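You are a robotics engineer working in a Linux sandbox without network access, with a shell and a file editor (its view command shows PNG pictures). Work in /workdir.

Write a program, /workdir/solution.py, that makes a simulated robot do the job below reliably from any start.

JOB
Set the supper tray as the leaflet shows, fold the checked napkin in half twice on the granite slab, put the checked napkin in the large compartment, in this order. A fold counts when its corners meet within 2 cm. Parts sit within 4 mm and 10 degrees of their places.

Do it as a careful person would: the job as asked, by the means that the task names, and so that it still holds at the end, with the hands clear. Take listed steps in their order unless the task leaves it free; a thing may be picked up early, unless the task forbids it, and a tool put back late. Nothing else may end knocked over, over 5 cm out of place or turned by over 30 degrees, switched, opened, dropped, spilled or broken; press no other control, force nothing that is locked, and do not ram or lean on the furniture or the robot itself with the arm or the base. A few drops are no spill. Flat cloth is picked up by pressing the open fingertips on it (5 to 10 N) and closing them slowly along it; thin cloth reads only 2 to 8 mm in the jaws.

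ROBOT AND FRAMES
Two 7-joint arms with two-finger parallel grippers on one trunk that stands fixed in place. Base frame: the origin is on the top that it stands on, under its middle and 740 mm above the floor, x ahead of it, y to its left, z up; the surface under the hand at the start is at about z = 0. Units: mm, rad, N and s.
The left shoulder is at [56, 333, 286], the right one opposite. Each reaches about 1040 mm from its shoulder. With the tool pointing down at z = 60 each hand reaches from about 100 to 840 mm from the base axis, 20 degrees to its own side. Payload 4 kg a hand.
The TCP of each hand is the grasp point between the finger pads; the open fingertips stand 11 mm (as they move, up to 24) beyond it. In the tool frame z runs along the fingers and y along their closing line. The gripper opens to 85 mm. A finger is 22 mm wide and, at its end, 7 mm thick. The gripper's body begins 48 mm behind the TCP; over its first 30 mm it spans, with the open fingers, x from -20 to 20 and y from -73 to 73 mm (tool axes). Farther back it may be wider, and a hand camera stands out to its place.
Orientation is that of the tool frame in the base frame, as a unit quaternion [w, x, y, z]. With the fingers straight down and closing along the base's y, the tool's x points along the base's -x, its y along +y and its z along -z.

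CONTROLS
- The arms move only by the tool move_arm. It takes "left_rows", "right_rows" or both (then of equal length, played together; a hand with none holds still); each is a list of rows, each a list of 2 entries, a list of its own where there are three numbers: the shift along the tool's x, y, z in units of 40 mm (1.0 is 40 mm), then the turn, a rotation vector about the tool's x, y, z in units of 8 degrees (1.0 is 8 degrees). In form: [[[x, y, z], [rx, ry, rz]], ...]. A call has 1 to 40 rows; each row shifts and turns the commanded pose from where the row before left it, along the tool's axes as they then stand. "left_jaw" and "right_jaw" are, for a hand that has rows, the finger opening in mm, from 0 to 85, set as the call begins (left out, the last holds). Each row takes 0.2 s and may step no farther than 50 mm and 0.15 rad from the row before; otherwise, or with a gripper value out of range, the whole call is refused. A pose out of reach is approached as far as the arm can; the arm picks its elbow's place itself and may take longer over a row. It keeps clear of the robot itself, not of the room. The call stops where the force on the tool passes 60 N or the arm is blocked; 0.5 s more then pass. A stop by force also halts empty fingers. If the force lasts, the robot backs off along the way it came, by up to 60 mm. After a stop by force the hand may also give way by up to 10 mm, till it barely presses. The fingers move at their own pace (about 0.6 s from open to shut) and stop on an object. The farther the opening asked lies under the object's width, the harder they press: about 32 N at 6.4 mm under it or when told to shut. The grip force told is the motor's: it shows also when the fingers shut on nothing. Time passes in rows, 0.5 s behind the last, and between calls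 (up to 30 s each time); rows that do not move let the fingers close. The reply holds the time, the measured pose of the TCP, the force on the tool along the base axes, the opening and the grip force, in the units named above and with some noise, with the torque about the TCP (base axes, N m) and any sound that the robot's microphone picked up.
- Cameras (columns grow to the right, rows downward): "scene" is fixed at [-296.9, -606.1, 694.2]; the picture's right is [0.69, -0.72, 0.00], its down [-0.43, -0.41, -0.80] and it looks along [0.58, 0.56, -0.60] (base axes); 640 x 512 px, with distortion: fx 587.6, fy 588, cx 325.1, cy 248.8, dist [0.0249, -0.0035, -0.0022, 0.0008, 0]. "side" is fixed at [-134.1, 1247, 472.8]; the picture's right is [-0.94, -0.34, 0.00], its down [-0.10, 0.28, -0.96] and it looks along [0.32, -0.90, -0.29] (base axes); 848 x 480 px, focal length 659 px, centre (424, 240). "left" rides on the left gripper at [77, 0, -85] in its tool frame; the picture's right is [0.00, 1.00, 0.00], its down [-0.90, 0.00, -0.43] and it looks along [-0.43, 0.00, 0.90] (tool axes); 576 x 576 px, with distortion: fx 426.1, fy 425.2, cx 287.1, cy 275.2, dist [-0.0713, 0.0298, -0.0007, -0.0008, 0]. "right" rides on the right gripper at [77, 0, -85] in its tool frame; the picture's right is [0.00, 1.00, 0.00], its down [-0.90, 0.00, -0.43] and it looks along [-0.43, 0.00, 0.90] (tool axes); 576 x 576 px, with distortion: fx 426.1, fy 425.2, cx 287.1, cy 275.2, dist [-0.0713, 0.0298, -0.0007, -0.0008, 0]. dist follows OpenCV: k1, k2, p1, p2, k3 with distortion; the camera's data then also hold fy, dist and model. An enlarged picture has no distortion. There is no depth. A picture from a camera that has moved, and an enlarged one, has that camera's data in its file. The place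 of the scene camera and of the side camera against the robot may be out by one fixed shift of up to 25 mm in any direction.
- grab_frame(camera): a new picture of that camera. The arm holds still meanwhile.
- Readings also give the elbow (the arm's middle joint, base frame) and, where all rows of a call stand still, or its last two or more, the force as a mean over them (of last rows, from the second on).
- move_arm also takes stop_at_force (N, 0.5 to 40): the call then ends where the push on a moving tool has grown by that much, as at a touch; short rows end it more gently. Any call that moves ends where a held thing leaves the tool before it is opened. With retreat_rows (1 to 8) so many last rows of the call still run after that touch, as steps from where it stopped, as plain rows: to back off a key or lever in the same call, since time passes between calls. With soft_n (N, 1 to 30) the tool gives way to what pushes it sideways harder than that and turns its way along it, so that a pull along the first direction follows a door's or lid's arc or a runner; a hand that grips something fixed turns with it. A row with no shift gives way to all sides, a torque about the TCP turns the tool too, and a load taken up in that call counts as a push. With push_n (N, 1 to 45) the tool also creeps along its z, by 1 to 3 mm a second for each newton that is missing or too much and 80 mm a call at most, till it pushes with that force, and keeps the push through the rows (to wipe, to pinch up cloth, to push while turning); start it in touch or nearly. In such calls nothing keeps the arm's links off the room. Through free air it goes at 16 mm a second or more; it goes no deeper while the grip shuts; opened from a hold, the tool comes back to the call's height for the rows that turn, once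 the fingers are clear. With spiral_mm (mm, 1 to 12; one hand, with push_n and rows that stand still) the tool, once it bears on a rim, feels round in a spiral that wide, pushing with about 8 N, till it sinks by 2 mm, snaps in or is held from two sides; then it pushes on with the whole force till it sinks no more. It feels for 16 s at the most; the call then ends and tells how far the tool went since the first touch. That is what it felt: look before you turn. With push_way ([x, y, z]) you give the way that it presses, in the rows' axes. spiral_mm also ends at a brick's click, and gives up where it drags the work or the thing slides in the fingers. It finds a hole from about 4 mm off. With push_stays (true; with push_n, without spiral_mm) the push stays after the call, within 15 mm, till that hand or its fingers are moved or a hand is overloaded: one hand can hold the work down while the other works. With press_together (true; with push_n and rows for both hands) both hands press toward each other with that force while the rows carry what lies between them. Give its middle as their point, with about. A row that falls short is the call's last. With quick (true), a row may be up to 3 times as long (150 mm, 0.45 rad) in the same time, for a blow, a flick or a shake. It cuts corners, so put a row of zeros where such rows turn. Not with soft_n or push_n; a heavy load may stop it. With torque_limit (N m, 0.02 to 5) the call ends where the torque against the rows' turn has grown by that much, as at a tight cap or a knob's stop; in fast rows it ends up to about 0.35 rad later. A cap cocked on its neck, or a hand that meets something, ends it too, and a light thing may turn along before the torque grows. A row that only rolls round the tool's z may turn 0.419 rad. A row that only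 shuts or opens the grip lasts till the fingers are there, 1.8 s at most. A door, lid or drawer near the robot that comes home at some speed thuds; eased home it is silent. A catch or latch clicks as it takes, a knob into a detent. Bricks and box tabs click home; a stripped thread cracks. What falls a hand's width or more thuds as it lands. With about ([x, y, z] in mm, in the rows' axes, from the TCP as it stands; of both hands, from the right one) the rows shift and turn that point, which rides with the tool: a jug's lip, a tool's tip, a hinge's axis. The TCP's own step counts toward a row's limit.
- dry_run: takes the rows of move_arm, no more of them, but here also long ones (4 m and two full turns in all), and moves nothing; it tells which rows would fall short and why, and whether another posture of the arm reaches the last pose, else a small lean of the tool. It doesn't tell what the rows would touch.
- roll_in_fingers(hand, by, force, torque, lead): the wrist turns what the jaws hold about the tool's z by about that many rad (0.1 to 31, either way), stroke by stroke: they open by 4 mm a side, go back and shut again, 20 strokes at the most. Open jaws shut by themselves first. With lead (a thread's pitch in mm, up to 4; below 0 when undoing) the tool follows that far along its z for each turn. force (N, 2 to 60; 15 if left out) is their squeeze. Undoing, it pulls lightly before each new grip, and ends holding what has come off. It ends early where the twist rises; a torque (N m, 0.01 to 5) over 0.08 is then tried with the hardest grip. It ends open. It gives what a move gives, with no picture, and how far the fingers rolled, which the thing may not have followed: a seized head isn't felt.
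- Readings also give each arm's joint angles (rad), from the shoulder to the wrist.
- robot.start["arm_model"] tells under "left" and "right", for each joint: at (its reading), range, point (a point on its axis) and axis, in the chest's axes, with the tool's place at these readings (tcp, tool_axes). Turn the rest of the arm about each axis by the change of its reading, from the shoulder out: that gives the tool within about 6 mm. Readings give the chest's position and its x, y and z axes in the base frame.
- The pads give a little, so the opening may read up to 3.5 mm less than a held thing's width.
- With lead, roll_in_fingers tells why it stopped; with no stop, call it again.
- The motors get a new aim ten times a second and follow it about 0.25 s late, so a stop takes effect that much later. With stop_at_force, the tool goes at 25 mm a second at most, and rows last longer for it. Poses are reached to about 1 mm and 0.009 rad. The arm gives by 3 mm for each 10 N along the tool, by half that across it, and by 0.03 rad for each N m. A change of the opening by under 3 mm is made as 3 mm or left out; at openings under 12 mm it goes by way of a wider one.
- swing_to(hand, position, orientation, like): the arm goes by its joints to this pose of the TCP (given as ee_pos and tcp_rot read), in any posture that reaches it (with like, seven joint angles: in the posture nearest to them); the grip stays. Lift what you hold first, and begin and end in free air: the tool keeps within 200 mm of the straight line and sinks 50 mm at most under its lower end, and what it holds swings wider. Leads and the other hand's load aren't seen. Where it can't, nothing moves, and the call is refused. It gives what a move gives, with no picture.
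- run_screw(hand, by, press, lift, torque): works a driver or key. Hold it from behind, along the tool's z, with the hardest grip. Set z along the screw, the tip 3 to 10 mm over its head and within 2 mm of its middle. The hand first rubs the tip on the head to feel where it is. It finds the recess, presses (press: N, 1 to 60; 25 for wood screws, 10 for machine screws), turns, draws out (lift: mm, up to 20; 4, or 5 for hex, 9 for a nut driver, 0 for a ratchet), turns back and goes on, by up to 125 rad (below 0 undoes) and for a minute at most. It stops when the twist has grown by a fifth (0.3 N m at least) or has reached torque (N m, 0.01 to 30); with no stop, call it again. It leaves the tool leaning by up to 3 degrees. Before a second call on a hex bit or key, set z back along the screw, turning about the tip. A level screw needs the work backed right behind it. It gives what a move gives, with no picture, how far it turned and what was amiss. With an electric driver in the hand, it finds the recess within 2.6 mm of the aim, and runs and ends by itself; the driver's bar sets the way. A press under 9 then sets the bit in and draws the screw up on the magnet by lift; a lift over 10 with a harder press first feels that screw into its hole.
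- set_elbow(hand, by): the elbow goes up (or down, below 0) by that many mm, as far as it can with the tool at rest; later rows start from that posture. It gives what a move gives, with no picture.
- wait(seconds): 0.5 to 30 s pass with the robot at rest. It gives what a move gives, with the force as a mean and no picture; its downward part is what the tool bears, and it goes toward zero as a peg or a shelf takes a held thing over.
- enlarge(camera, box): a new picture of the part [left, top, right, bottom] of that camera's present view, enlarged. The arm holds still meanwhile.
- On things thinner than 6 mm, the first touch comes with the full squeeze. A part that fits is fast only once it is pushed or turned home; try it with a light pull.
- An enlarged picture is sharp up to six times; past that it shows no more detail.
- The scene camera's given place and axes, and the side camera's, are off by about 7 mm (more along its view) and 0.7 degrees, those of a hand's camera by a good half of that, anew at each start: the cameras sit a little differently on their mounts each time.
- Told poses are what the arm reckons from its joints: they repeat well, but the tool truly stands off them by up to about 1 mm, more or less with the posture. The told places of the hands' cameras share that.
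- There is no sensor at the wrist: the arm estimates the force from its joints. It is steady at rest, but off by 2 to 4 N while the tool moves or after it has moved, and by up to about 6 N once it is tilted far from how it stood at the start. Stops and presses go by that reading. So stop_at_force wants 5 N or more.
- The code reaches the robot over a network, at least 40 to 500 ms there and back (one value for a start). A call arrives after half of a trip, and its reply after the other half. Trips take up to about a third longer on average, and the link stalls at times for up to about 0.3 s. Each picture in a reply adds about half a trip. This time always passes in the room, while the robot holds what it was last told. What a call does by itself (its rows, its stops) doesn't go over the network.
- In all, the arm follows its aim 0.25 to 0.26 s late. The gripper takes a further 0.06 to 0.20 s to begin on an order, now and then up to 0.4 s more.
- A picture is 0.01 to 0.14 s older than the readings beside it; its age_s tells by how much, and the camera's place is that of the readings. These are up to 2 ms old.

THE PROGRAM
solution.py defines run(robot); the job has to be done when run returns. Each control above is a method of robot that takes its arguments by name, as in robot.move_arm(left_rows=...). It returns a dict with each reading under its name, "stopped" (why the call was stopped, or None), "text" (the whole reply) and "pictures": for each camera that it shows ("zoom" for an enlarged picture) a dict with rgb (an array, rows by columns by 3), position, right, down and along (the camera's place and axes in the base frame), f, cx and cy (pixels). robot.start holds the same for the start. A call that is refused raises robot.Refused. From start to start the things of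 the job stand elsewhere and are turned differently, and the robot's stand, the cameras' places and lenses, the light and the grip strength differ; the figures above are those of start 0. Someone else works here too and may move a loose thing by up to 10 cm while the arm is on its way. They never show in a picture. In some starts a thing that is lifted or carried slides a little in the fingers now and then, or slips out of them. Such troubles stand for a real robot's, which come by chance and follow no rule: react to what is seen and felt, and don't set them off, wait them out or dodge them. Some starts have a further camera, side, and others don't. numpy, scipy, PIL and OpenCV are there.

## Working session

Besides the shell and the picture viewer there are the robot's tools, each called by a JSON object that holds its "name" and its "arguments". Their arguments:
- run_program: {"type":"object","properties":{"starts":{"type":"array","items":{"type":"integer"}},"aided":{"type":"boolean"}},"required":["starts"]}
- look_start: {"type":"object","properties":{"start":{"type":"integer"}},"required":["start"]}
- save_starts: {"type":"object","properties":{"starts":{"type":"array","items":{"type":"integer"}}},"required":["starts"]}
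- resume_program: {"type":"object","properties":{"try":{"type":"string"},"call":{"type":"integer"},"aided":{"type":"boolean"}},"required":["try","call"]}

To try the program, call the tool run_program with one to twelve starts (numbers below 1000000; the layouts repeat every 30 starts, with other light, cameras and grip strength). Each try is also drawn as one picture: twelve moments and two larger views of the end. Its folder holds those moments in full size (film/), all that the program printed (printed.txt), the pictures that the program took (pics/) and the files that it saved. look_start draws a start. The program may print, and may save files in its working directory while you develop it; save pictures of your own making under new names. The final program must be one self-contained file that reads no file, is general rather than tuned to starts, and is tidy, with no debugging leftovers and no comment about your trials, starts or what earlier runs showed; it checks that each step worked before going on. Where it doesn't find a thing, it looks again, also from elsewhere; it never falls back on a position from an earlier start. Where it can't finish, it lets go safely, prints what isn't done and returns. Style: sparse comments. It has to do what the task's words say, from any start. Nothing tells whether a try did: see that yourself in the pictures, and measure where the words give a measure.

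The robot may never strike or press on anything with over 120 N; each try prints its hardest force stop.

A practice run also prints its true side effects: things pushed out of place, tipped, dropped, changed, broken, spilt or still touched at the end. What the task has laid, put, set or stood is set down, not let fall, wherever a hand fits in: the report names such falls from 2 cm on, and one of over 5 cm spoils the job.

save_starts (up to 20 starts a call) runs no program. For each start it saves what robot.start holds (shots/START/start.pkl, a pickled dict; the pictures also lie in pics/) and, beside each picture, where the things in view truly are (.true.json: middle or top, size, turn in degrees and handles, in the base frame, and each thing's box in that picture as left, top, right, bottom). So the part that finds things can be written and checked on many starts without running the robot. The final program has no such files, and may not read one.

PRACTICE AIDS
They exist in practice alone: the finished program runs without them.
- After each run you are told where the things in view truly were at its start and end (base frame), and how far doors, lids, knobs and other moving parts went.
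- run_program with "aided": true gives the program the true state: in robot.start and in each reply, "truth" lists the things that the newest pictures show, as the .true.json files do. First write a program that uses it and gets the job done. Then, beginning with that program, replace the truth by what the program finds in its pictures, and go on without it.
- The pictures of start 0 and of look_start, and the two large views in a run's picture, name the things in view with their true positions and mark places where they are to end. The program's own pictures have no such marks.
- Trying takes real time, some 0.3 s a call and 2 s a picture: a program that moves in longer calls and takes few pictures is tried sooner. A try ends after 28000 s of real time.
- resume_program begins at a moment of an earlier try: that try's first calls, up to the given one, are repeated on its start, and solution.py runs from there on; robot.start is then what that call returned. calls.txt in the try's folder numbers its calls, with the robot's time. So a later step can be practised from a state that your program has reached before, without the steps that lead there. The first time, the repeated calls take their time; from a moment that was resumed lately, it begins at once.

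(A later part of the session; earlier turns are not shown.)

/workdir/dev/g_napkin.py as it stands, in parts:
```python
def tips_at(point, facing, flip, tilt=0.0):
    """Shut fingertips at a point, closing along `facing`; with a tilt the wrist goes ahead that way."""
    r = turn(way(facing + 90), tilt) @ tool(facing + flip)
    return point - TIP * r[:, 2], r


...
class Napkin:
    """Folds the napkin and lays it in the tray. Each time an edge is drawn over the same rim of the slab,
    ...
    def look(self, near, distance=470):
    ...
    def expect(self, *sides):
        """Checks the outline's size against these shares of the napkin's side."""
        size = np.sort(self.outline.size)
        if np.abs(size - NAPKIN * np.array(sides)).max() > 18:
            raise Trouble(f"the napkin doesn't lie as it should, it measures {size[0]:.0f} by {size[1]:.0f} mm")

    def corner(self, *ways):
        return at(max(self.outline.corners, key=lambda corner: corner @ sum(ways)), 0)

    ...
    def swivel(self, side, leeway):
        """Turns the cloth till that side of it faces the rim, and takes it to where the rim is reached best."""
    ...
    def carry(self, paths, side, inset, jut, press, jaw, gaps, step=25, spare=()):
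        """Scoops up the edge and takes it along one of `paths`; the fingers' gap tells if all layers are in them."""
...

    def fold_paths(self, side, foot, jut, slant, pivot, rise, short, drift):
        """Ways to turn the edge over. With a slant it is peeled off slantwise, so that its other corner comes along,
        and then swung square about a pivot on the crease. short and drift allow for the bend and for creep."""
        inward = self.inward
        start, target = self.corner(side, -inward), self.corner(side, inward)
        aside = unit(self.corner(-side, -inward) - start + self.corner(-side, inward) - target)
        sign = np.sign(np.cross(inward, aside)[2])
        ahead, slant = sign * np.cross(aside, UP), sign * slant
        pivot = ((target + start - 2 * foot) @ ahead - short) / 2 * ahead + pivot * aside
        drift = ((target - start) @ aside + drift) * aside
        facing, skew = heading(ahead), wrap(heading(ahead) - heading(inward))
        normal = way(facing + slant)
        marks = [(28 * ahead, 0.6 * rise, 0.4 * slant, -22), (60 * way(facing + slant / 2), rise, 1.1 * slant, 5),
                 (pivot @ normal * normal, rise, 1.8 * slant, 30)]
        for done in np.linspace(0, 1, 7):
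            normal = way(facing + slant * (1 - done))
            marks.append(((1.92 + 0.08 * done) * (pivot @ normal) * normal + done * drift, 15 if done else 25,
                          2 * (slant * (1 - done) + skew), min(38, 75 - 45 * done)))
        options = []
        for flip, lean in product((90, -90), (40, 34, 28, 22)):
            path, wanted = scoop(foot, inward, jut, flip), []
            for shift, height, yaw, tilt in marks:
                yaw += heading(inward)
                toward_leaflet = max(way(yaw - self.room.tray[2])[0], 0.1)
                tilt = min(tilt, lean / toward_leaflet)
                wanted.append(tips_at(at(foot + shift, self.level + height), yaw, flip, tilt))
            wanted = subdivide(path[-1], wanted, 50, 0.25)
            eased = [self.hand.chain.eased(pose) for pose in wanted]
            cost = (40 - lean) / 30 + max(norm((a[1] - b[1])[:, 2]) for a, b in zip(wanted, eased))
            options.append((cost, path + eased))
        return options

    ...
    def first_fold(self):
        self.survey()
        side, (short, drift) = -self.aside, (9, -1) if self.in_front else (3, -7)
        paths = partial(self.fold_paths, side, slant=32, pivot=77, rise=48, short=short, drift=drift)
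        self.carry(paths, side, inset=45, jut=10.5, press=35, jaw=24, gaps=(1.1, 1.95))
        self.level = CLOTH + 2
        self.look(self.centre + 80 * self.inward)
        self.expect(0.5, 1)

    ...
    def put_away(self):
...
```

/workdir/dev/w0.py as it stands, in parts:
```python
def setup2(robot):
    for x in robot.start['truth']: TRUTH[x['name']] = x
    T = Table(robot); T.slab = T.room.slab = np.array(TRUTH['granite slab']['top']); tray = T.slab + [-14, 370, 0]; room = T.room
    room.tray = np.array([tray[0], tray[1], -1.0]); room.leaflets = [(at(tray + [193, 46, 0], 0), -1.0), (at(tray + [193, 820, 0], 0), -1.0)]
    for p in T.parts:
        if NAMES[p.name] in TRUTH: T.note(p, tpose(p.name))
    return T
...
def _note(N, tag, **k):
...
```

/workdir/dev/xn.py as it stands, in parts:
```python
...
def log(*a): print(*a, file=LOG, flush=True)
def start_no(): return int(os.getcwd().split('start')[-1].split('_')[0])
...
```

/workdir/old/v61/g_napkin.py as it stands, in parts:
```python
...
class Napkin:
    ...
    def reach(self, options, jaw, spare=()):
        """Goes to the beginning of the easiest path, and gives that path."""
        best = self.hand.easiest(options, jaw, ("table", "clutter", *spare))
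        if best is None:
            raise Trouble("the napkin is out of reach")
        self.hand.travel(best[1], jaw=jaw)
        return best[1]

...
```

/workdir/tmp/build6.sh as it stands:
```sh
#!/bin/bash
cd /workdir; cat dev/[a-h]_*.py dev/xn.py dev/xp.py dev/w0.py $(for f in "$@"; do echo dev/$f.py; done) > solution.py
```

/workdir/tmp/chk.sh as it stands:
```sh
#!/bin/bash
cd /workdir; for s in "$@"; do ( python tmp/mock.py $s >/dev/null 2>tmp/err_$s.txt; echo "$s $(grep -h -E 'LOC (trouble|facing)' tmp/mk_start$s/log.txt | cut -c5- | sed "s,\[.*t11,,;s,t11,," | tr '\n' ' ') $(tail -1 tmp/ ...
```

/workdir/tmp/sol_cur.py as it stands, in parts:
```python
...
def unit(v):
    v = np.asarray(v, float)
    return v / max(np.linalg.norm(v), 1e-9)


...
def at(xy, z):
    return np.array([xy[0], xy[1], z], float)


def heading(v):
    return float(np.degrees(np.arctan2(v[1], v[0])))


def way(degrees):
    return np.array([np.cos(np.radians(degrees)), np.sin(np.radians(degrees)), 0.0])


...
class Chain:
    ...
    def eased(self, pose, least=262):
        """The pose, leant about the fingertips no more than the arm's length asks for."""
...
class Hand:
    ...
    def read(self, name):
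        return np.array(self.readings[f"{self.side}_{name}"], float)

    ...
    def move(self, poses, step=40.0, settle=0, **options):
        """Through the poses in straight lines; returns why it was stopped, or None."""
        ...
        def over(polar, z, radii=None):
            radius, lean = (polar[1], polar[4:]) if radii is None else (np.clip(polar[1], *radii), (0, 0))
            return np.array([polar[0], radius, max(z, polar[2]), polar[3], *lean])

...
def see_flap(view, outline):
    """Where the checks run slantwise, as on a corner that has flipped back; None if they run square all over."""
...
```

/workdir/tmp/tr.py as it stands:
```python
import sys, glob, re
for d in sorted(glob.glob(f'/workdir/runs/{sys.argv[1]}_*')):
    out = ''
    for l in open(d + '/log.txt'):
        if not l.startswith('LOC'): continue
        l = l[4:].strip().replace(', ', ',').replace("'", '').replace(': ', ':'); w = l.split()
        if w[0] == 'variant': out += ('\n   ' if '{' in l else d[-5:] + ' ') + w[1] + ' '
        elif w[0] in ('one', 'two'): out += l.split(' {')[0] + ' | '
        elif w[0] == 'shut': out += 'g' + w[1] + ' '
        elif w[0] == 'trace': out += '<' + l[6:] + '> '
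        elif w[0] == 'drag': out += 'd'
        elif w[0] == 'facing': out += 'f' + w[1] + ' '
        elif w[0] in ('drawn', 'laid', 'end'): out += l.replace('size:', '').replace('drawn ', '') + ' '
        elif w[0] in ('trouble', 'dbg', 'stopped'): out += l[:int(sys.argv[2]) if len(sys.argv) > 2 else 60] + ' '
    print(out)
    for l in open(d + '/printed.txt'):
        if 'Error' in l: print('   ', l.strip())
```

View /workdir/tmp/m1.png

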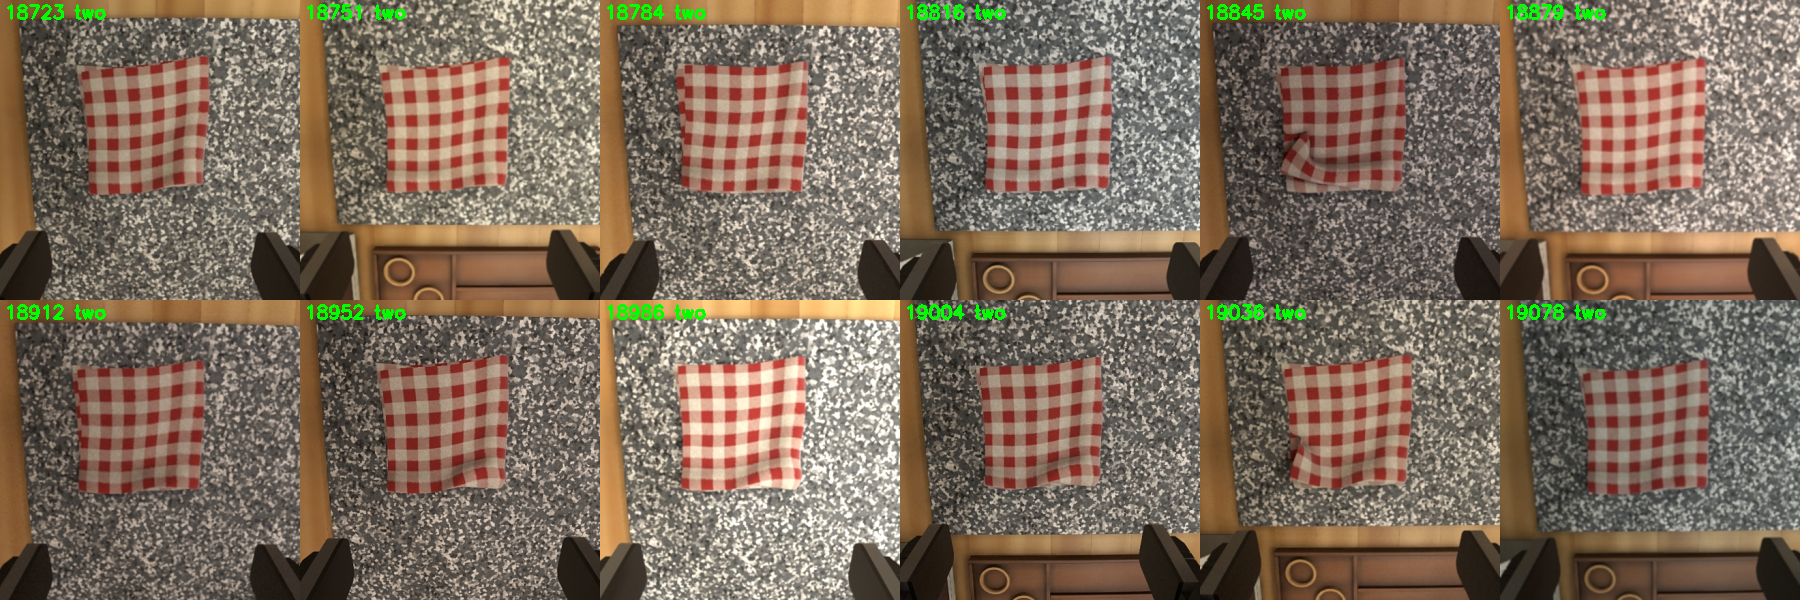

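```bash
cd /workdir; sed -n '/def smooth/,/^    def [a-z_]*(self)/p' old/v64/g_napkin.py; grep -l "def smooth" old/*/g_napkin.py dev/*.py; grep -n "smooth" dev/w*.py | head; sed -n 85,117p dev/a_motion.py
```

```text
    def smooth(self, near, distance):
        """Looks at the folded napkin, and brushes over any corner that has flipped back."""
        for height in (14, 12.5, 11, None):
            self.look(near, distance)
            flap = see_flap(self.view, self.outline)
            if flap is None:
                return
            if height is None:
                raise Trouble("a corner of the napkin stays flipped back")
            out = unit(self.corner(flap - self.outline.centre) - self.centre)
            marks = (-25, 60), (-25, height), (45, height), (75, 22), (112, 28), (112, 70)
            options = [(0, [self.hand.chain.eased(tips_at(at(self.centre + far * out, z), heading(out), flip))
                            for far, z in marks]) for flip in (0, 180)]
            self.hand.move(self.hand.reach(options, 28, ("tray",))[1:], step=12)

    def first_fold(self):
old/v64/g_napkin.py
def raised(pose, by):
    return pose[0] + by * UP, pose[1]


def reach_of_tips(gap):
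    return float(np.interp(gap, [0, 20, 40, 60, 85], [23.7, 23.9, 21.9, 18.5, 10.6]))


def disc(radius):
    return cv2.getStructuringElement(cv2.MORPH_ELLIPSE, (2 * radius + 1,) * 2)


def hand_boxes(gap):
    """Fingers, linkage, palm, camera and wrist as boxes in the tool frame."""
    tip, half = reach_of_tips(gap), gap / 2
    finger = [((-11, 11), (half, half + 7.5), (tip - 17, tip)),
              ((-12, 12), (half, half + 19), (tip - 42, tip - 17)),
              ((-19, 19), (half * 0.6, 46 + half * 0.64), (-80, tip - 42))]
    mirrored = [(x, (-y[1], -y[0]), z) for x, y, z in finger]
    return finger + mirrored + [((-32, 32), (-42, 42), (-150, -58)), ((45, 112), (-28, 28), (-135, -68)),
                                ((-46, 46), (-46, 46), (-350, -150)), ((40, 90), (-46, 46), (-190, -140))]


@lru_cache(maxsize=None)
def hand_points(gap):
    points = []
    for box in hand_boxes(gap):
        step = 8 if box[2][1] > -20 else 14 if box[2][1] > -50 else 28
        lines = [np.linspace(a, b, int(np.ceil((b - a) / step)) + 1) for a, b in box]
        points += [p for p in product(*lines) if any(v in ends for v, ends in zip(p, box))]
    return np.array(points)
```

```bash
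cd /workdir; python - <<'E'
p='dev/g_napkin.py'; s=open(p).read()
def rep(a,b):
    global s
    assert s.count(a)==1,a
    s=s.replace(a,b)
rep('''    def fold_paths(self, side, foot, jut, slant, pivot, rise, short, drift):
        """Ways to turn the edge over. With a slant it is peeled off slantwise, so that its other corner comes along,
        and then swung square about a pivot on the crease. short and drift allow for the bend and for creep."""''',
'''    def fold_paths(self, side, foot, jut, rise, short, drift, slant=0, pivot=0, over=30):
        """Ways to turn the edge over. With a slant it is peeled off slantwise, so that its other corner comes along,
        and then swung square about a pivot on the crease. short and drift allow for the bend and for creep,
        and over is the wrist's lean above the crease."""''')
rep('''(60 * way(facing + slant / 2), rise, 1.1 * slant, 5),
                 (pivot @ normal * normal, rise, 1.8 * slant, 30)]''','''
                 (60 * way(facing + slant / 2), rise, 1.1 * slant, 5 + (over - 30) / 3),
                 (pivot @ normal * normal, rise, 1.8 * slant, over)]''')
rep("0.4 * slant, -22), \n","0.4 * slant, -22),\n")
rep('''            for shift, height, yaw, tilt in marks:''','''            for count, (shift, height, yaw, tilt) in enumerate(marks):''')
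rep('''                tilt = min(tilt, lean / toward_leaflet)''','''                tilt = min(tilt, lean / toward_leaflet) if count > 2 else tilt''')
rep("(9, -1) if self.in_front","(10, 0) if self.in_front")
open(p,'w').write(s)
E
cat > dev/w10.py <<'E'

def brush(N, height):
    flap = see_flap(N.view, N.outline)
    out = unit(N.corner(flap - N.outline.centre) - N.centre)
    marks = (-25, 60), (-25, height), (45, height), (75, 20), (112, 24), (112, 70)
    options = [(0, [N.hand.chain.eased(tips_at(at(N.centre + far * out, z), heading(out), flip)) for far, z in marks]) for flip in (0, 180)]
    N.hand.move(N.hand.reach(options, 28, ("tray",))[1:], step=12)
def second(N, inset, **k):
    side = -N.aside
    N.swivel(side, 60)
    N.carry(partial(N.fold_paths, side, **k), side, inset=inset, jut=10.5, press=48, jaw=24, gaps=(1.75, 2.5))
    N.look(N.centre + 80 * N.inward, 380); N.expect(0.5, 0.5)
    for height in (13, 11.5):
        if see_flap(N.view, N.outline) is None or os.environ.get('MOCK'): break
        log('LOC dbg brush'); brush(N, height); N.look(N.centre, 380); _note(N, 'two')
def run(robot):
    T = setup2(robot); N = Napkin(T); V = (start_no() // 30) % 3; log('LOC variant', '%d/%d' % (start_no() % 30, V))
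    P = [dict(inset=76, rise=44, over=45), dict(inset=81, rise=46, over=45), dict(inset=76, rise=50, over=58)][V]
    try: N.first_fold(); second(N, short=6, drift=-2, **P); N.put_away()
    except Trouble as e: log('LOC trouble', e)
E
sed -i "s/out += l.split(' {')\[0\] + ' | '/out += l.split(' {')[0] + ' FLAP'*('FLAP' in l) + ' | '/" tmp/tr.py
bash tmp/build6.sh w10; MOCK=1 bash tmp/chk.sh 18723 18751 18784 18786; python -c "
print([19080+30*i+l for i,l in enumerate([27,1,29,6,5,9,12,22,26,14,16,28])], 19080//30%3)"
```

```text
18751 facing -91 trouble a corner of the napkin has flipped back  
18723 facing -90 trouble a corner of the napkin has flipped back  
18784 facing -90  
18786 facing -91  
[19107, 19111, 19169, 19176, 19205, 19239, 19272, 19312, 19346, 19364, 19396, 19438] 0
```

{"name": "run_program", "arguments": {"starts": [19107,19111,19169,19176,19205,19239,19272,19312,19346,19364,19396,19438], "aided": true}}

```text
start 19107: the program ran to its end; ended at 213 s after 83 calls; force stops 0; side effects: none; picture: runs/075_start19107/film.png
truly, at the start (base frame, mm): soup cup middle [150.0, -48.0, 34.0], turned -126.0 degrees; soup cup cover middle [281.0, 2.0, 17.0], turned -60.0 degrees; salt pot middle [512.0, 68.0, 27.0], turned 145.0 degrees; pepper pot middle [445.0, 127.0, 27.0], turned -72.0 degrees; relish dish middle [443.0, -9.0, 16.0], turned -88.0 degrees; beech soup spoon middle [268.0, 99.0, 7.0], turned -68.0 degrees; checked napkin middle [371.0, -594.0, 8.0], its own corners [[209.0, -422.0, 9.0], [202.0, -746.0, 9.0], [525.0, -759.0, 9.0], [532.0, -436.0, 9.0]], 100% lying open; granite slab top [371.0, -593.0, 8.0], turned -91.0 degrees; large compartment top [301.0, -192.0, 6.0], turned -91.0 degrees; leaflet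 middle [646.0, -178.0, 133.0], turned -91.0 degrees; supper tray middle [357.0, -223.0, 9.0], turned -91.0 degrees; empanada middle [422.0, 271.0, 23.0], turned -88.0 degrees
truly, at the end (base frame, mm): soup cup middle [150.0, -48.0, 34.0], turned -126.0 degrees; soup cup cover middle [281.0, 2.0, 17.0], turned -60.0 degrees; salt pot middle [512.0, 68.0, 27.0], turned 145.0 degrees; pepper pot middle [445.0, 127.0, 27.0], turned -72.0 degrees; relish dish middle [443.0, -9.0, 16.0], turned -88.0 degrees; beech soup spoon middle [268.0, 99.0, 7.0], turned -68.0 degrees; checked napkin middle [304.0, -197.0, 10.0], its own corners [[228.0, -280.0, 7.0], [237.0, -277.0, 8.0], [229.0, -275.0, 8.0], [241.0, -274.0, 7.0]], 27% lying open; granite slab top [371.0, -593.0, 8.0], turned -91.0 degrees; large compartment top [301.0, -192.0, 6.0], turned -91.0 degrees; supper tray middle [357.0, -223.0, 9.0], turned -91.0 degrees; leaflet middle [646.0, -178.0, 133.0], turned -91.0 degrees
truly, parts that move: white pizza box back wall turns from 90 (shut) to 0 (open) degrees: -0 at the start, -0 to -0 on the way, -0 at the end; white pizza box lid turns from 90 (shut) to 0 (open) degrees: 0 at the start, 0 to 0 on the way, 0 at the end; white pizza box left side turns from 90 (shut) to 0 (open) degrees: 0 at the start, 0 to 0 on the way, 0 at the end; white pizza box lid flap turns from 90 (shut) to 0 (open) degrees: 0 at the start, 0 to 0 on the way, 0 at the end; white pizza box right back ear turns from 90 (shut) to 0 (open) degrees: 0 at the start, 0 to 0 on the way, 0 at the end; white pizza box right lid wing turns from 90 (shut) to 0 (open) degrees: 0 at the start, 0 to 0 on the way, 0 at the end

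start 19111: the program ran to its end; ended at 203 s after 79 calls; force stops 0; side effects: none; picture: runs/075_start19111/film.png
truly, at the start (base frame, mm): soup cup middle [119.0, -215.0, 34.0], turned -61.0 degrees; soup cup cover middle [304.0, -238.0, 17.0], turned -103.0 degrees; salt pot middle [503.0, -54.0, 27.0], turned 155.0 degrees; pepper pot middle [505.0, -152.0, 27.0], turned -71.0 degrees; relish dish middle [434.0, -202.0, 16.0], turned -82.0 degrees; beech soup spoon middle [233.0, -122.0, 7.0], turned -121.0 degrees; checked napkin middle [371.0, -806.0, 8.0], its own corners [[209.0, -634.0, 9.0], [202.0, -958.0, 9.0], [525.0, -972.0, 9.0], [532.0, -648.0, 9.0]], 100% lying open; granite slab top [371.0, -806.0, 8.0], turned -91.0 degrees; large compartment top [301.0, -404.0, 6.0], turned -91.0 degrees; empanada middle [422.0, 59.0, 23.0], turned -88.0 degrees; empanada middle [340.0, 60.0, 23.0], turned -97.0 degrees; walnut board middle [340.0, 60.0, 6.0], turned -91.0 degrees; empanada middle [258.0, 61.0, 23.0], turned -86.0 degrees; supper tray middle [357.0, -435.0, 9.0], turned -91.0 degrees; leaflet middle [646.0, -390.0, 133.0], turned -91.0 degrees; white pizza box inner wall middle [352.0, 198.0, 2.0], turned to 0.0 degrees (shut 90.0, open 0.0)
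truly, at the end (base frame, mm): soup cup middle [119.0, -215.0, 34.0], turned -61.0 degrees; soup cup cover middle [304.0, -238.0, 17.0], turned -103.0 degrees; salt pot middle [503.0, -54.0, 27.0], turned 155.0 degrees; pepper pot middle [505.0, -152.0, 27.0], turned -71.0 degrees; relish dish middle [434.0, -202.0, 16.0], turned -82.0 degrees; beech soup spoon middle [233.0, -122.0, 7.0], turned -121.0 degrees; checked napkin middle [303.0, -409.0, 12.0], its own corners [[229.0, -492.0, 7.0], [231.0, -483.0, 9.0], [226.0, -483.0, 9.0], [237.0, -485.0, 7.0]], 27% lying open; granite slab top [371.0, -806.0, 8.0], turned -91.0 degrees; large compartment top [301.0, -404.0, 6.0], turned -91.0 degrees; supper tray middle [357.0, -435.0, 9.0], turned -91.0 degrees; leaflet middle [646.0, -390.0, 133.0], turned -91.0 degrees
truly, parts that move: white pizza box inner wall turns from 90 (shut) to 0 (open) degrees: 0 at the start, 0 to 0 on the way, 0 at the end

start 19169: the program ran to its end; ended at 205 s after 81 calls; force stops 0; side effects: none; picture: runs/075_start19169/film.png
truly, at the start (base frame, mm): soup cup middle [127.0, -50.0, 34.0], turned 131.0 degrees; soup cup cover middle [329.0, -22.0, 17.0], turned -113.0 degrees; salt pot middle [476.0, 150.0, 27.0], turned -15.0 degrees; pepper pot middle [515.0, 68.0, 27.0], turned -171.0 degrees; relish dish middle [463.0, 7.0, 16.0], turned -72.0 degrees; beech soup spoon middle [155.0, 129.0, 7.0], turned 31.0 degrees; checked napkin middle [371.0, -594.0, 8.0], its own corners [[209.0, -422.0, 9.0], [202.0, -746.0, 9.0], [525.0, -759.0, 9.0], [532.0, -436.0, 9.0]], 100% lying open; granite slab top [371.0, -593.0, 8.0], turned -91.0 degrees; large compartment top [301.0, -192.0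, 6.0], turned -91.0 degrees; leaflet middle [646.0, -178.0, 133.0], turned -91.0 degrees; supper tray middle [357.0, -223.0, 9.0], turned -91.0 degrees; empanada middle [422.0, 271.0, 23.0], turned -88.0 degrees
truly, at the end (base frame, mm): soup cup middle [127.0, -50.0, 34.0], turned 131.0 degrees; soup cup cover middle [329.0, -22.0, 17.0], turned -113.0 degrees; salt pot middle [476.0, 150.0, 27.0], turned -15.0 degrees; pepper pot middle [515.0, 68.0, 27.0], turned -171.0 degrees; relish dish middle [463.0, 7.0, 16.0], turned -72.0 degrees; beech soup spoon middle [155.0, 129.0, 7.0], turned 31.0 degrees; checked napkin middle [300.0, -199.0, 10.0], its own corners [[222.0, -282.0, 7.0], [231.0, -277.0, 9.0], [228.0, -276.0, 9.0], [229.0, -274.0, 7.0]], 27% lying open; granite slab top [371.0, -593.0, 8.0], turned -91.0 degrees; large compartment top [301.0, -192.0, 6.0], turned -91.0 degrees; supper tray middle [357.0, -223.0, 9.0], turned -91.0 degrees; leaflet middle [646.0, -178.0, 133.0], turned -91.0 degrees
truly, parts that move: white pizza box back wall turns from 90 (shut) to 0 (open) degrees: -0 at the start, -0 to -0 on the way, -0 at the end; white pizza box lid turns from 90 (shut) to 0 (open) degrees: 0 at the start, 0 to 0 on the way, 0 at the end; white pizza box left side turns from 90 (shut) to 0 (open) degrees: 0 at the start, 0 to 0 on the way, 0 at the end; white pizza box right back ear turns from 90 (shut) to 0 (open) degrees: 0 at the start, 0 to 0 on the way, 0 at the end; white pizza box right lid wing turns from 90 (shut) to 0 (open) degrees: 0 at the start, 0 to 0 on the way, 0 at the end; white pizza box right side turns from 90 (shut) to 0 (open) degrees: 0 at the start, 0 to 0 on the way, 0 at the end

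start 19176: the program ran to its end; ended at 183 s after 79 calls; force stops 0; side effects: none; picture: runs/075_start19176/film.png
truly, at the start (base frame, mm): soup cup middle [106.0, -219.0, 34.0], turned -32.0 degrees; soup cup cover middle [248.0, -190.0, 17.0], turned -114.0 degrees; salt pot middle [501.0, -48.0, 27.0], turned 130.0 degrees; pepper pot middle [455.0, -117.0, 27.0], turned -36.0 degrees; relish dish middle [396.0, -270.0, 16.0], turned -95.0 degrees; beech soup spoon middle [216.0, -116.0, 7.0], turned -87.0 degrees; checked napkin middle [371.0, -806.0, 8.0], its own corners [[209.0, -634.0, 9.0], [202.0, -958.0, 9.0], [525.0, -972.0, 9.0], [532.0, -648.0, 9.0]], 100% lying open; granite slab top [371.0, -806.0, 8.0], turned -91.0 degrees; large compartment top [301.0, -404.0, 6.0], turned -91.0 degrees; empanada middle [422.0, 59.0, 23.0], turned -88.0 degrees; empanada middle [340.0, 60.0, 23.0], turned -97.0 degrees; walnut board middle [340.0, 60.0, 6.0], turned -91.0 degrees; empanada middle [258.0, 61.0, 23.0], turned -86.0 degrees; white pizza box inner wall middle [352.0, 198.0, 2.0], turned to 0.0 degrees (shut 90.0, open 0.0); supper tray middle [357.0, -435.0, 9.0], turned -91.0 degrees; white pizza box wall top middle [352.0, 225.0, 2.0], turned to -0.0 degrees (shut 90.0, open 0.0)
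truly, at the end (base frame, mm): soup cup middle [106.0, -219.0, 34.0], turned -32.0 degrees; soup cup cover middle [248.0, -190.0, 17.0], turned -114.0 degrees; salt pot middle [501.0, -48.0, 27.0], turned 130.0 degrees; pepper pot middle [455.0, -117.0, 27.0], turned -36.0 degrees; relish dish middle [396.0, -270.0, 16.0], turned -95.0 degrees; beech soup spoon middle [216.0, -116.0, 7.0], turned -87.0 degrees; checked napkin middle [302.0, -409.0, 10.0], its own corners [[222.0, -490.0, 8.0], [228.0, -481.0, 9.0], [221.0, -482.0, 9.0], [228.0, -484.0, 7.0]], 28% lying open; granite slab top [371.0, -806.0, 8.0], turned -91.0 degrees; large compartment top [301.0, -404.0, 6.0], turned -91.0 degrees; supper tray middle [357.0, -435.0, 9.0], turned -91.0 degrees; leaflet middle [646.0, -390.0, 133.0], turned -91.0 degrees
truly, parts that move: white pizza box inner wall turns from 90 (shut) to 0 (open) degrees: 0 at the start, 0 to 0 on the way, 0 at the end; white pizza box wall top turns from 90 (shut) to 0 (open) degrees: -0 at the start, -0 to -0 on the way, -0 at the end

start 19205: the program ran to its end; ended at 217 s after 83 calls; force stops 0; side effects: none; picture: runs/075_start19205/film.png
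truly, at the start (base frame, mm): soup cup middle [110.0, -59.0, 34.0], turned 23.0 degrees; soup cup cover middle [252.0, 16.0, 17.0], turned -70.0 degrees; salt pot middle [445.0, 111.0, 27.0], turned 111.0 degrees; pepper pot middle [484.0, 57.0, 27.0], turned -123.0 degrees; relish dish middle [511.0, 169.0, 16.0], turned 139.0 degrees; beech soup spoon middle [249.0, 84.0, 7.0], turned -122.0 degrees; checked napkin middle [371.0, -594.0, 8.0], its own corners [[209.0, -422.0, 9.0], [202.0, -746.0, 9.0], [525.0, -759.0, 9.0], [532.0, -436.0, 9.0]], 100% lying open; granite slab top [371.0, -593.0, 8.0], turned -91.0 degrees; large compartment top [301.0, -192.0, 6.0], turned -91.0 degrees; leaflet middle [646.0, -178.0, 133.0], turned -91.0 degrees; supper tray middle [357.0, -223.0, 9.0], turned -91.0 degrees; empanada middle [422.0, 271.0, 23.0], turned -88.0 degrees; empanada middle [340.0, 272.0, 23.0], turned -97.0 degrees; walnut board middle [340.0, 272.0, 6.0], turned -91.0 degrees
truly, at the end (base frame, mm): soup cup middle [110.0, -59.0, 34.0], turned 23.0 degrees; soup cup cover middle [252.0, 16.0, 17.0], turned -70.0 degrees; salt pot middle [445.0, 111.0, 27.0], turned 111.0 degrees; pepper pot middle [484.0, 57.0, 27.0], turned -123.0 degrees; relish dish middle [511.0, 169.0, 16.0], turned 139.0 degrees; beech soup spoon middle [249.0, 84.0, 7.0], turned -122.0 degrees; checked napkin middle [301.0, -194.0, 12.0], its own corners [[224.0, -278.0, 7.0], [231.0, -271.0, 8.0], [224.0, -266.0, 8.0], [241.0, -273.0, 7.0]], 27% lying open; granite slab top [371.0, -593.0, 8.0], turned -91.0 degrees; large compartment top [301.0, -192.0, 6.0], turned -91.0 degrees; supper tray middle [357.0, -223.0, 9.0], turned -91.0 degrees; leaflet middle [646.0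, -178.0, 133.0], turned -91.0 degrees
truly, parts that move: white pizza box back wall turns from 90 (shut) to 0 (open) degrees: -0 at the start, -0 to -0 on the way, -0 at the end; white pizza box left back ear turns from 90 (shut) to 0 (open) degrees: 0 at the start, 0 to 0 on the way, 0 at the end; white pizza box lid turns from 90 (shut) to 0 (open) degrees: 0 at the start, 0 to 0 on the way, 0 at the end; white pizza box left lid wing turns from 90 (shut) to 0 (open) degrees: 0 at the start, 0 to 0 on the way, 0 at the end; white pizza box left side turns from 90 (shut) to 0 (open) degrees: 0 at the start, 0 to 0 on the way, 0 at the end; white pizza box right back ear turns from 90 (shut) to 0 (open) degrees: 0 at the start, 0 to 0 on the way, 0 at the end

start 19239: the program ran to its end; ended at 184 s after 79 calls; force stops 0; side effects: none; picture: runs/075_start19239/film.png
truly, at the start (base frame, mm): soup cup middle [107.0, -208.0, 34.0], turned 19.0 degrees; soup cup cover middle [346.0, -248.0, 17.0], turned -91.0 degrees; salt pot middle [568.0, -109.0, 27.0], turned 78.0 degrees; pepper pot middle [482.0, -127.0, 27.0], turned -70.0 degrees; relish dish middle [422.0, -176.0, 16.0], turned -74.0 degrees; beech soup spoon middle [200.0, -110.0, 7.0], turned 21.0 degrees; checked napkin middle [371.0, -806.0, 8.0], its own corners [[209.0, -634.0, 9.0], [202.0, -958.0, 9.0], [525.0, -972.0, 9.0], [532.0, -648.0, 9.0]], 100% lying open; granite slab top [371.0, -806.0, 8.0], turned -91.0 degrees; large compartment top [301.0, -404.0, 6.0], turned -91.0 degrees; empanada middle [422.0, 59.0, 23.0], turned -88.0 degrees; empanada middle [340.0, 60.0, 23.0], turned -97.0 degrees; walnut board middle [340.0, 60.0, 6.0], turned -91.0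 degrees; empanada middle [258.0, 61.0, 23.0], turned -86.0 degrees; supper tray middle [357.0, -435.0, 9.0], turned -91.0 degrees; white pizza box inner wall middle [352.0, 198.0, 2.0], turned to 0.0 degrees (shut 90.0, open 0.0); white pizza box wall top middle [352.0, 225.0, 2.0], turned to -0.0 degrees (shut 90.0, open 0.0)
truly, at the end (base frame, mm): soup cup middle [107.0, -208.0, 34.0], turned 19.0 degrees; soup cup cover middle [346.0, -248.0, 17.0], turned -91.0 degrees; salt pot middle [568.0, -109.0, 27.0], turned 78.0 degrees; pepper pot middle [482.0, -127.0, 27.0], turned -70.0 degrees; relish dish middle [422.0, -176.0, 16.0], turned -74.0 degrees; beech soup spoon middle [200.0, -110.0, 7.0], turned 21.0 degrees; checked napkin middle [300.0, -406.0, 10.0], its own corners [[226.0, -487.0, 7.0], [274.0, -445.0, 8.0], [225.0, -481.0, 8.0], [241.0, -485.0, 7.0]], 27% lying open; granite slab top [371.0, -806.0, 8.0], turned -91.0 degrees; large compartment top [301.0, -404.0, 6.0], turned -91.0 degrees; supper tray middle [357.0, -435.0, 9.0], turned -91.0 degrees; leaflet middle [650.0, -391.0, 133.0], turned -91.0 degrees
truly, parts that move: white pizza box inner wall turns from 90 (shut) to 0 (open) degrees: 0 at the start, 0 to 0 on the way, 0 at the end; white pizza box wall top turns from 90 (shut) to 0 (open) degrees: -0 at the start, -0 to -0 on the way, -0 at the end

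start 19272: the program ran to its end; ended at 231 s after 81 calls; force stops 0; side effects: none; picture: runs/075_start19272/film.png
truly, at the start (base frame, mm): soup cup middle [121.0, -45.0, 34.0], turned -26.0 degrees; soup cup cover middle [259.0, -2.0, 17.0], turned -118.0 degrees; salt pot middle [594.0, 133.0, 27.0], turned -79.0 degrees; pepper pot middle [515.0, 101.0, 27.0], turned 33.0 degrees; relish dish middle [453.0, -16.0, 16.0], turned -111.0 degrees; beech soup spoon middle [292.0, 63.0, 7.0], turned -116.0 degrees; checked napkin middle [371.0, -594.0, 8.0], its own corners [[209.0, -422.0, 9.0], [202.0, -746.0, 9.0], [525.0, -759.0, 9.0], [532.0, -436.0, 9.0]], 100% lying open; granite slab top [371.0, -593.0, 8.0], turned -91.0 degrees; large compartment top [301.0, -192.0, 6.0], turned -91.0 degrees; supper tray middle [357.0, -223.0, 9.0], turned -91.0 degrees; leaflet middle [646.0, -178.0, 133.0], turned -91.0 degrees; empanada middle [422.0, 271.0, 23.0], turned -88.0 degrees; empanada middle [340.0, 272.0, 23.0], turned -97.0 degrees; walnut board middle [340.0, 272.0, 6.0], turned -91.0 degrees; empanada middle [258.0, 273.0, 23.0], turned -86.0 degrees
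truly, at the end (base frame, mm): soup cup middle [121.0, -45.0, 34.0], turned -26.0 degrees; soup cup cover middle [259.0, -2.0, 17.0], turned -118.0 degrees; salt pot middle [594.0, 133.0, 27.0], turned -79.0 degrees; pepper pot middle [515.0, 101.0, 27.0], turned 33.0 degrees; relish dish middle [453.0, -16.0, 16.0], turned -111.0 degrees; beech soup spoon middle [292.0, 63.0, 7.0], turned -116.0 degrees; checked napkin middle [300.0, -196.0, 11.0], its own corners [[223.0, -279.0, 8.0], [232.0, -274.0, 9.0], [228.0, -275.0, 9.0], [230.0, -272.0, 7.0]], 27% lying open; granite slab top [371.0, -593.0, 8.0], turned -91.0 degrees; large compartment top [301.0, -192.0, 6.0], turned -91.0 degrees; supper tray middle [357.0, -223.0, 9.0], turned -91.0 degrees; leaflet middle [646.0, -178.0, 133.0], turned -91.0 degrees
truly, parts that move: white pizza box left back ear turns from 90 (shut) to 0 (open) degrees: 0 at the start, 0 to 0 on the way, 0 at the end

start 19312: the program ran to its end; ended at 205 s after 81 calls; force stops 0; side effects: none; picture: runs/075_start19312/film.png
truly, at the start (base frame, mm): soup cup middle [120.0, -70.0, 34.0], turned -105.0 degrees; soup cup cover middle [257.0, 24.0, 17.0], turned -81.0 degrees; salt pot middle [445.0, 122.0, 27.0], turned -149.0 degrees; pepper pot middle [578.0, 142.0, 27.0], turned -150.0 degrees; relish dish middle [476.0, 1.0, 16.0], turned -73.0 degrees; beech soup spoon middle [237.0, 124.0, 7.0], turned -114.0 degrees; checked napkin middle [371.0, -594.0, 8.0], its own corners [[209.0, -422.0, 9.0], [202.0, -746.0, 9.0], [525.0, -759.0, 9.0], [532.0, -436.0, 9.0]], 100% lying open; granite slab top [371.0, -593.0, 8.0], turned -91.0 degrees; large compartment top [301.0, -192.0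, 6.0], turned -91.0 degrees; leaflet middle [646.0, -178.0, 133.0], turned -91.0 degrees; supper tray middle [357.0, -223.0, 9.0], turned -91.0 degrees; empanada middle [422.0, 271.0, 23.0], turned -88.0 degrees
truly, at the end (base frame, mm): soup cup middle [120.0, -70.0, 34.0], turned -105.0 degrees; soup cup cover middle [257.0, 24.0, 17.0], turned -81.0 degrees; salt pot middle [445.0, 122.0, 27.0], turned -149.0 degrees; pepper pot middle [578.0, 142.0, 27.0], turned -150.0 degrees; relish dish middle [476.0, 1.0, 16.0], turned -73.0 degrees; beech soup spoon middle [237.0, 124.0, 7.0], turned -114.0 degrees; checked napkin middle [300.0, -198.0, 10.0], its own corners [[227.0, -283.0, 8.0], [228.0, -275.0, 9.0], [224.0, -276.0, 9.0], [232.0, -275.0, 7.0]], 27% lying open; granite slab top [371.0, -593.0, 8.0], turned -91.0 degrees; large compartment top [301.0, -192.0, 6.0], turned -91.0 degrees; supper tray middle [357.0, -223.0, 9.0], turned -91.0 degrees; leaflet middle [646.0, -178.0, 133.0], turned -91.0 degrees; white pizza box left back ear middle [241.0, 707.0, 2.0], turned to 0.0 degrees (shut 90.0, open 0.0)
truly, parts that move: white pizza box left back ear turns from 90 (shut) to 0 (open) degrees: 0 at the start, 0 to 0 on the way, 0 at the end; white pizza box left lid wing turns from 90 (shut) to 0 (open) degrees: 0 at the start, 0 to 0 on the way, 0 at the end; white pizza box back wall turns from 90 (shut) to 0 (open) degrees: -0 at the start, -0 to -0 on the way, -0 at the end; white pizza box lid turns from 90 (shut) to 0 (open) degrees: 0 at the start, 0 to 0 on the way, 0 at the end; white pizza box left side turns from 90 (shut) to 0 (open) degrees: 0 at the start, 0 to 0 on the way, 0 at the end; white pizza box lid flap turns from 90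 (shut) to 0 (open) degrees: 0 at the start, 0 to 0 on the way, 0 at the end

start 19346: the program ran to its end; ended at 213 s after 83 calls; force stops 0; side effects: none; picture: runs/075_start19346/film.png
truly, at the start (base frame, mm): soup cup middle [155.0, -86.0, 34.0], turned -70.0 degrees; soup cup cover middle [416.0, -2.0, 17.0], turned -118.0 degrees; salt pot middle [424.0, 116.0, 27.0], turned -150.0 degrees; pepper pot middle [484.0, 66.0, 27.0], turned -64.0 degrees; relish dish middle [564.0, 147.0, 16.0], turned -78.0 degrees; beech soup spoon middle [161.0, 123.0, 7.0], turned 74.0 degrees; checked napkin middle [371.0, -594.0, 8.0], its own corners [[209.0, -422.0, 9.0], [202.0, -746.0, 9.0], [525.0, -759.0, 9.0], [532.0, -436.0, 9.0]], 100% lying open; granite slab top [371.0, -593.0, 8.0], turned -91.0 degrees; large compartment top [301.0, -192.0, 6.0], turned -91.0 degrees; leaflet middle [646.0, -178.0, 133.0], turned -91.0 degrees; supper tray middle [357.0, -223.0, 9.0], turned -91.0 degrees
truly, at the end (base frame, mm): soup cup middle [155.0, -86.0, 34.0], turned -70.0 degrees; soup cup cover middle [416.0, -2.0, 17.0], turned -118.0 degrees; salt pot middle [424.0, 116.0, 27.0], turned -150.0 degrees; pepper pot middle [484.0, 66.0, 27.0], turned -64.0 degrees; relish dish middle [564.0, 147.0, 16.0], turned -78.0 degrees; beech soup spoon middle [161.0, 123.0, 7.0], turned 74.0 degrees; checked napkin middle [302.0, -196.0, 12.0], its own corners [[231.0, -281.0, 8.0], [236.0, -275.0, 9.0], [232.0, -275.0, 9.0], [237.0, -274.0, 7.0]], 27% lying open; granite slab top [371.0, -593.0, 8.0], turned -91.0 degrees; large compartment top [301.0, -192.0, 6.0], turned -91.0 degrees; supper tray middle [357.0, -223.0, 9.0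], turned -91.0 degrees; leaflet middle [646.0, -178.0, 133.0], turned -91.0 degrees; white pizza box left back ear middle [241.0, 707.0, 2.0], turned to 0.0 degrees (shut 90.0, open 0.0)
truly, parts that move: white pizza box back wall turns from 90 (shut) to 0 (open) degrees: -0 at the start, -0 to -0 on the way, -0 at the end; white pizza box left back ear turns from 90 (shut) to 0 (open) degrees: 0 at the start, 0 to 0 on the way, 0 at the end; white pizza box lid turns from 90 (shut) to 0 (open) degrees: 0 at the start, 0 to 0 on the way, 0 at the end; white pizza box left lid wing turns from 90 (shut) to 0 (open) degrees: 0 at the start, 0 to 0 on the way, 0 at the end; white pizza box left side turns from 90 (shut) to 0 (open) degrees: 0 at the start, 0 to 0 on the way, 0 at the end; white pizza box right back ear turns from 90 (shut) to 0 (open) degrees: 0 at the start, 0 to 0 on the way, 0 at the end

start 19364: the program ran to its end; ended at 223 s after 79 calls; force stops 0; side effects: none; picture: runs/075_start19364/film.png
truly, at the start (base frame, mm): soup cup middle [97.0, -179.0, 34.0], turned -37.0 degrees; soup cup cover middle [307.0, -244.0, 17.0], turned -122.0 degrees; salt pot middle [528.0, -63.0, 27.0], turned 163.0 degrees; pepper pot middle [450.0, -117.0, 27.0], turned -31.0 degrees; relish dish middle [458.0, -218.0, 16.0], turned -88.0 degrees; beech soup spoon middle [292.0, -150.0, 7.0], turned -113.0 degrees; checked napkin middle [371.0, -806.0, 8.0], its own corners [[209.0, -634.0, 9.0], [202.0, -958.0, 9.0], [525.0, -972.0, 9.0], [532.0, -648.0, 9.0]], 100% lying open; granite slab top [371.0, -806.0, 8.0], turned -91.0 degrees; large compartment top [301.0, -404.0, 6.0], turned -91.0 degrees; empanada middle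 [422.0, 59.0, 23.0], turned -88.0 degrees; empanada middle [340.0, 60.0, 23.0], turned -97.0 degrees; walnut board middle [340.0, 60.0, 6.0], turned -91.0 degrees; supper tray middle [357.0, -435.0, 9.0], turned -91.0 degrees; empanada middle [258.0, 61.0, 23.0], turned -86.0 degrees; leaflet middle [646.0, -390.0, 133.0], turned -91.0 degrees; white pizza box inner wall middle [352.0, 198.0, 2.0], turned to 0.0 degrees (shut 90.0, open 0.0)
truly, at the end (base frame, mm): soup cup middle [97.0, -179.0, 34.0], turned -37.0 degrees; soup cup cover middle [307.0, -244.0, 17.0], turned -122.0 degrees; salt pot middle [528.0, -63.0, 27.0], turned 163.0 degrees; pepper pot middle [450.0, -117.0, 27.0], turned -31.0 degrees; relish dish middle [458.0, -218.0, 16.0], turned -88.0 degrees; beech soup spoon middle [292.0, -150.0, 7.0], turned -113.0 degrees; checked napkin middle [301.0, -409.0, 11.0], its own corners [[223.0, -492.0, 7.0], [227.0, -485.0, 8.0], [221.0, -480.0, 9.0], [238.0, -482.0, 7.0]], 27% lying open; granite slab top [371.0, -806.0, 8.0], turned -91.0 degrees; large compartment top [301.0, -404.0, 6.0], turned -91.0 degrees; supper tray middle [357.0, -435.0, 9.0], turned -91.0 degrees; leaflet middle [646.0, -390.0, 133.0], turned -91.0 degrees
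truly, parts that move: white pizza box inner wall turns from 90 (shut) to 0 (open) degrees: 0 at the start, 0 to 0 on the way, 0 at the end; white pizza box left lid wing turns from 90 (shut) to 0 (open) degrees: 0 at the start, 0 to 0 on the way, 0 at the end; white pizza box lid flap turns from 90 (shut) to 0 (open) degrees: 0 at the start, 0 to 0 on the way, 0 at the end; white pizza box lid turns from 90 (shut) to 0 (open) degrees: 0 at the start, 0 to 0 on the way, 0 at the end; white pizza box right lid wing turns from 90 (shut) to 0 (open) degrees: 0 at the start, 0 to 0 on the way, 0 at the end; white pizza box left back ear turns from 90 (shut) to 0 (open) degrees: 0 at the start, 0 to 0 on the way, 0 at the end

start 19396: the program ran to its end; ended at 201 s after 79 calls; force stops 0; side effects: none; picture: runs/075_start19396/film.png
truly, at the start (base frame, mm): soup cup middle [97.0, -202.0, 34.0], turned 72.0 degrees; soup cup cover middle [323.0, -232.0, 17.0], turned -104.0 degrees; salt pot middle [460.0, -61.0, 27.0], turned 78.0 degrees; pepper pot middle [474.0, -133.0, 27.0], turned -166.0 degrees; relish dish middle [448.0, -217.0, 16.0], turned -80.0 degrees; beech soup spoon middle [227.0, -91.0, 7.0], turned -148.0 degrees; checked napkin middle [371.0, -806.0, 8.0], its own corners [[209.0, -634.0, 9.0], [202.0, -958.0, 9.0], [525.0, -972.0, 9.0], [532.0, -648.0, 9.0]], 100% lying open; granite slab top [371.0, -806.0, 8.0], turned -91.0 degrees; large compartment top [301.0, -404.0, 6.0], turned -91.0 degrees; supper tray middle [357.0, -435.0, 9.0], turned -91.0 degrees; empanada middle [422.0, 59.0, 23.0], turned -88.0 degrees; leaflet middle [646.0, -390.0, 133.0], turned -91.0 degrees; empanada middle [340.0, 60.0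, 23.0], turned -97.0 degrees; walnut board middle [340.0, 60.0, 6.0], turned -91.0 degrees; white pizza box right front ear middle [468.0, 249.0, 2.0], turned to -0.0 degrees (shut 90.0, open 0.0); white pizza box inner wall middle [352.0, 198.0, 2.0], turned to 0.0 degrees (shut 90.0, open 0.0)
truly, at the end (base frame, mm): soup cup middle [97.0, -202.0, 34.0], turned 72.0 degrees; soup cup cover middle [323.0, -232.0, 17.0], turned -104.0 degrees; salt pot middle [460.0, -61.0, 27.0], turned 78.0 degrees; pepper pot middle [474.0, -133.0, 27.0], turned -166.0 degrees; relish dish middle [448.0, -217.0, 16.0], turned -80.0 degrees; beech soup spoon middle [227.0, -91.0, 7.0], turned -148.0 degrees; checked napkin middle [307.0, -406.0, 10.0], its own corners [[226.0, -490.0, 7.0], [232.0, -484.0, 8.0], [228.0, -479.0, 8.0], [242.0, -480.0, 7.0]], 27% lying open; granite slab top [371.0, -806.0, 8.0], turned -91.0 degrees; large compartment top [301.0, -404.0, 6.0], turned -91.0 degrees; supper tray middle [357.0, -435.0, 9.0], turned -91.0 degrees; leaflet middle [646.0, -390.0, 133.0], turned -91.0 degrees
truly, parts that move: white pizza box right front ear turns from 90 (shut) to 0 (open) degrees: -0 at the start, -0 to -0 on the way, -0 at the end; white pizza box inner wall turns from 90 (shut) to 0 (open) degrees: 0 at the start, 0 to 0 on the way, 0 at the end; white pizza box lid turns from 90 (shut) to 0 (open) degrees: 0 at the start, 0 to 0 on the way, 0 at the end; white pizza box right lid wing turns from 90 (shut) to 0 (open) degrees: 0 at the start, 0 to 0 on the way, 0 at the end; white pizza box back wall turns from 90 (shut) to 0 (open) degrees: -0 at the start, -0 to -0 on the way, -0 at the end

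start 19438: the program ran to its end; ended at 203 s after 86 calls; force stops 0; side effects: none; picture: runs/075_start19438/film.png
truly, at the start (base frame, mm): soup cup cover middle [316.0, -242.0, 17.0], turned -103.0 degrees; salt pot middle [465.0, -84.0, 27.0], turned 67.0 degrees; pepper pot middle [591.0, -55.0, 27.0], turned -56.0 degrees; relish dish middle [516.0, -141.0, 16.0], turned -36.0 degrees; beech soup spoon middle [335.0, -143.0, 7.0], turned -98.0 degrees; checked napkin middle [371.0, -806.0, 8.0], its own corners [[209.0, -634.0, 9.0], [202.0, -958.0, 9.0], [525.0, -972.0, 9.0], [532.0, -648.0, 9.0]], 100% lying open; granite slab top [371.0, -806.0, 8.0], turned -91.0 degrees; large compartment top [301.0, -404.0, 6.0], turned -91.0 degrees; supper tray middle [357.0, -435.0, 9.0], turned -91.0 degrees; leaflet middle [646.0, -390.0, 133.0], turned -91.0 degrees; empanada middle [340.0, 60.0, 23.0], turned -97.0 degrees; empanada middle [422.0, 59.0, 23.0], turned -88.0 degrees; walnut board middle [340.0, 60.0, 6.0], turned -91.0 degrees; empanada middle [258.0, 61.0, 23.0], turned -86.0 degrees; white pizza box inner wall middle [352.0, 198.0, 2.0], turned to 0.0 degrees (shut 90.0, open 0.0); white pizza box wall top middle [352.0, 225.0, 2.0], turned to -0.0 degrees (shut 90.0, open 0.0)
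truly, at the end (base frame, mm): soup cup middle [113.0, -175.0, 34.0], turned 51.0 degrees; soup cup cover middle [316.0, -242.0, 17.0], turned -103.0 degrees; salt pot middle [465.0, -84.0, 27.0], turned 67.0 degrees; pepper pot middle [591.0, -55.0, 27.0], turned -56.0 degrees; relish dish middle [516.0, -141.0, 16.0], turned -36.0 degrees; beech soup spoon middle [335.0, -143.0, 7.0], turned -98.0 degrees; checked napkin middle [304.0, -407.0, 10.0], its own corners [[230.0, -490.0, 8.0], [234.0, -484.0, 9.0], [224.0, -482.0, 7.0], [233.0, -482.0, 7.0]], 28% lying open; granite slab top [371.0, -806.0, 8.0], turned -91.0 degrees; large compartment top [301.0, -404.0, 6.0], turned -91.0 degrees; supper tray middle [357.0, -435.0, 9.0], turned -91.0 degrees; leaflet middle [646.0, -390.0, 133.0], turned -91.0 degrees
truly, parts that move: white pizza box inner wall turns from 90 (shut) to 0 (open) degrees: 0 at the start, 0 to 0 on the way, 0 at the end; white pizza box wall top turns from 90 (shut) to 0 (open) degrees: -0 at the start, -0 to -0 on the way, -0 at the end
```

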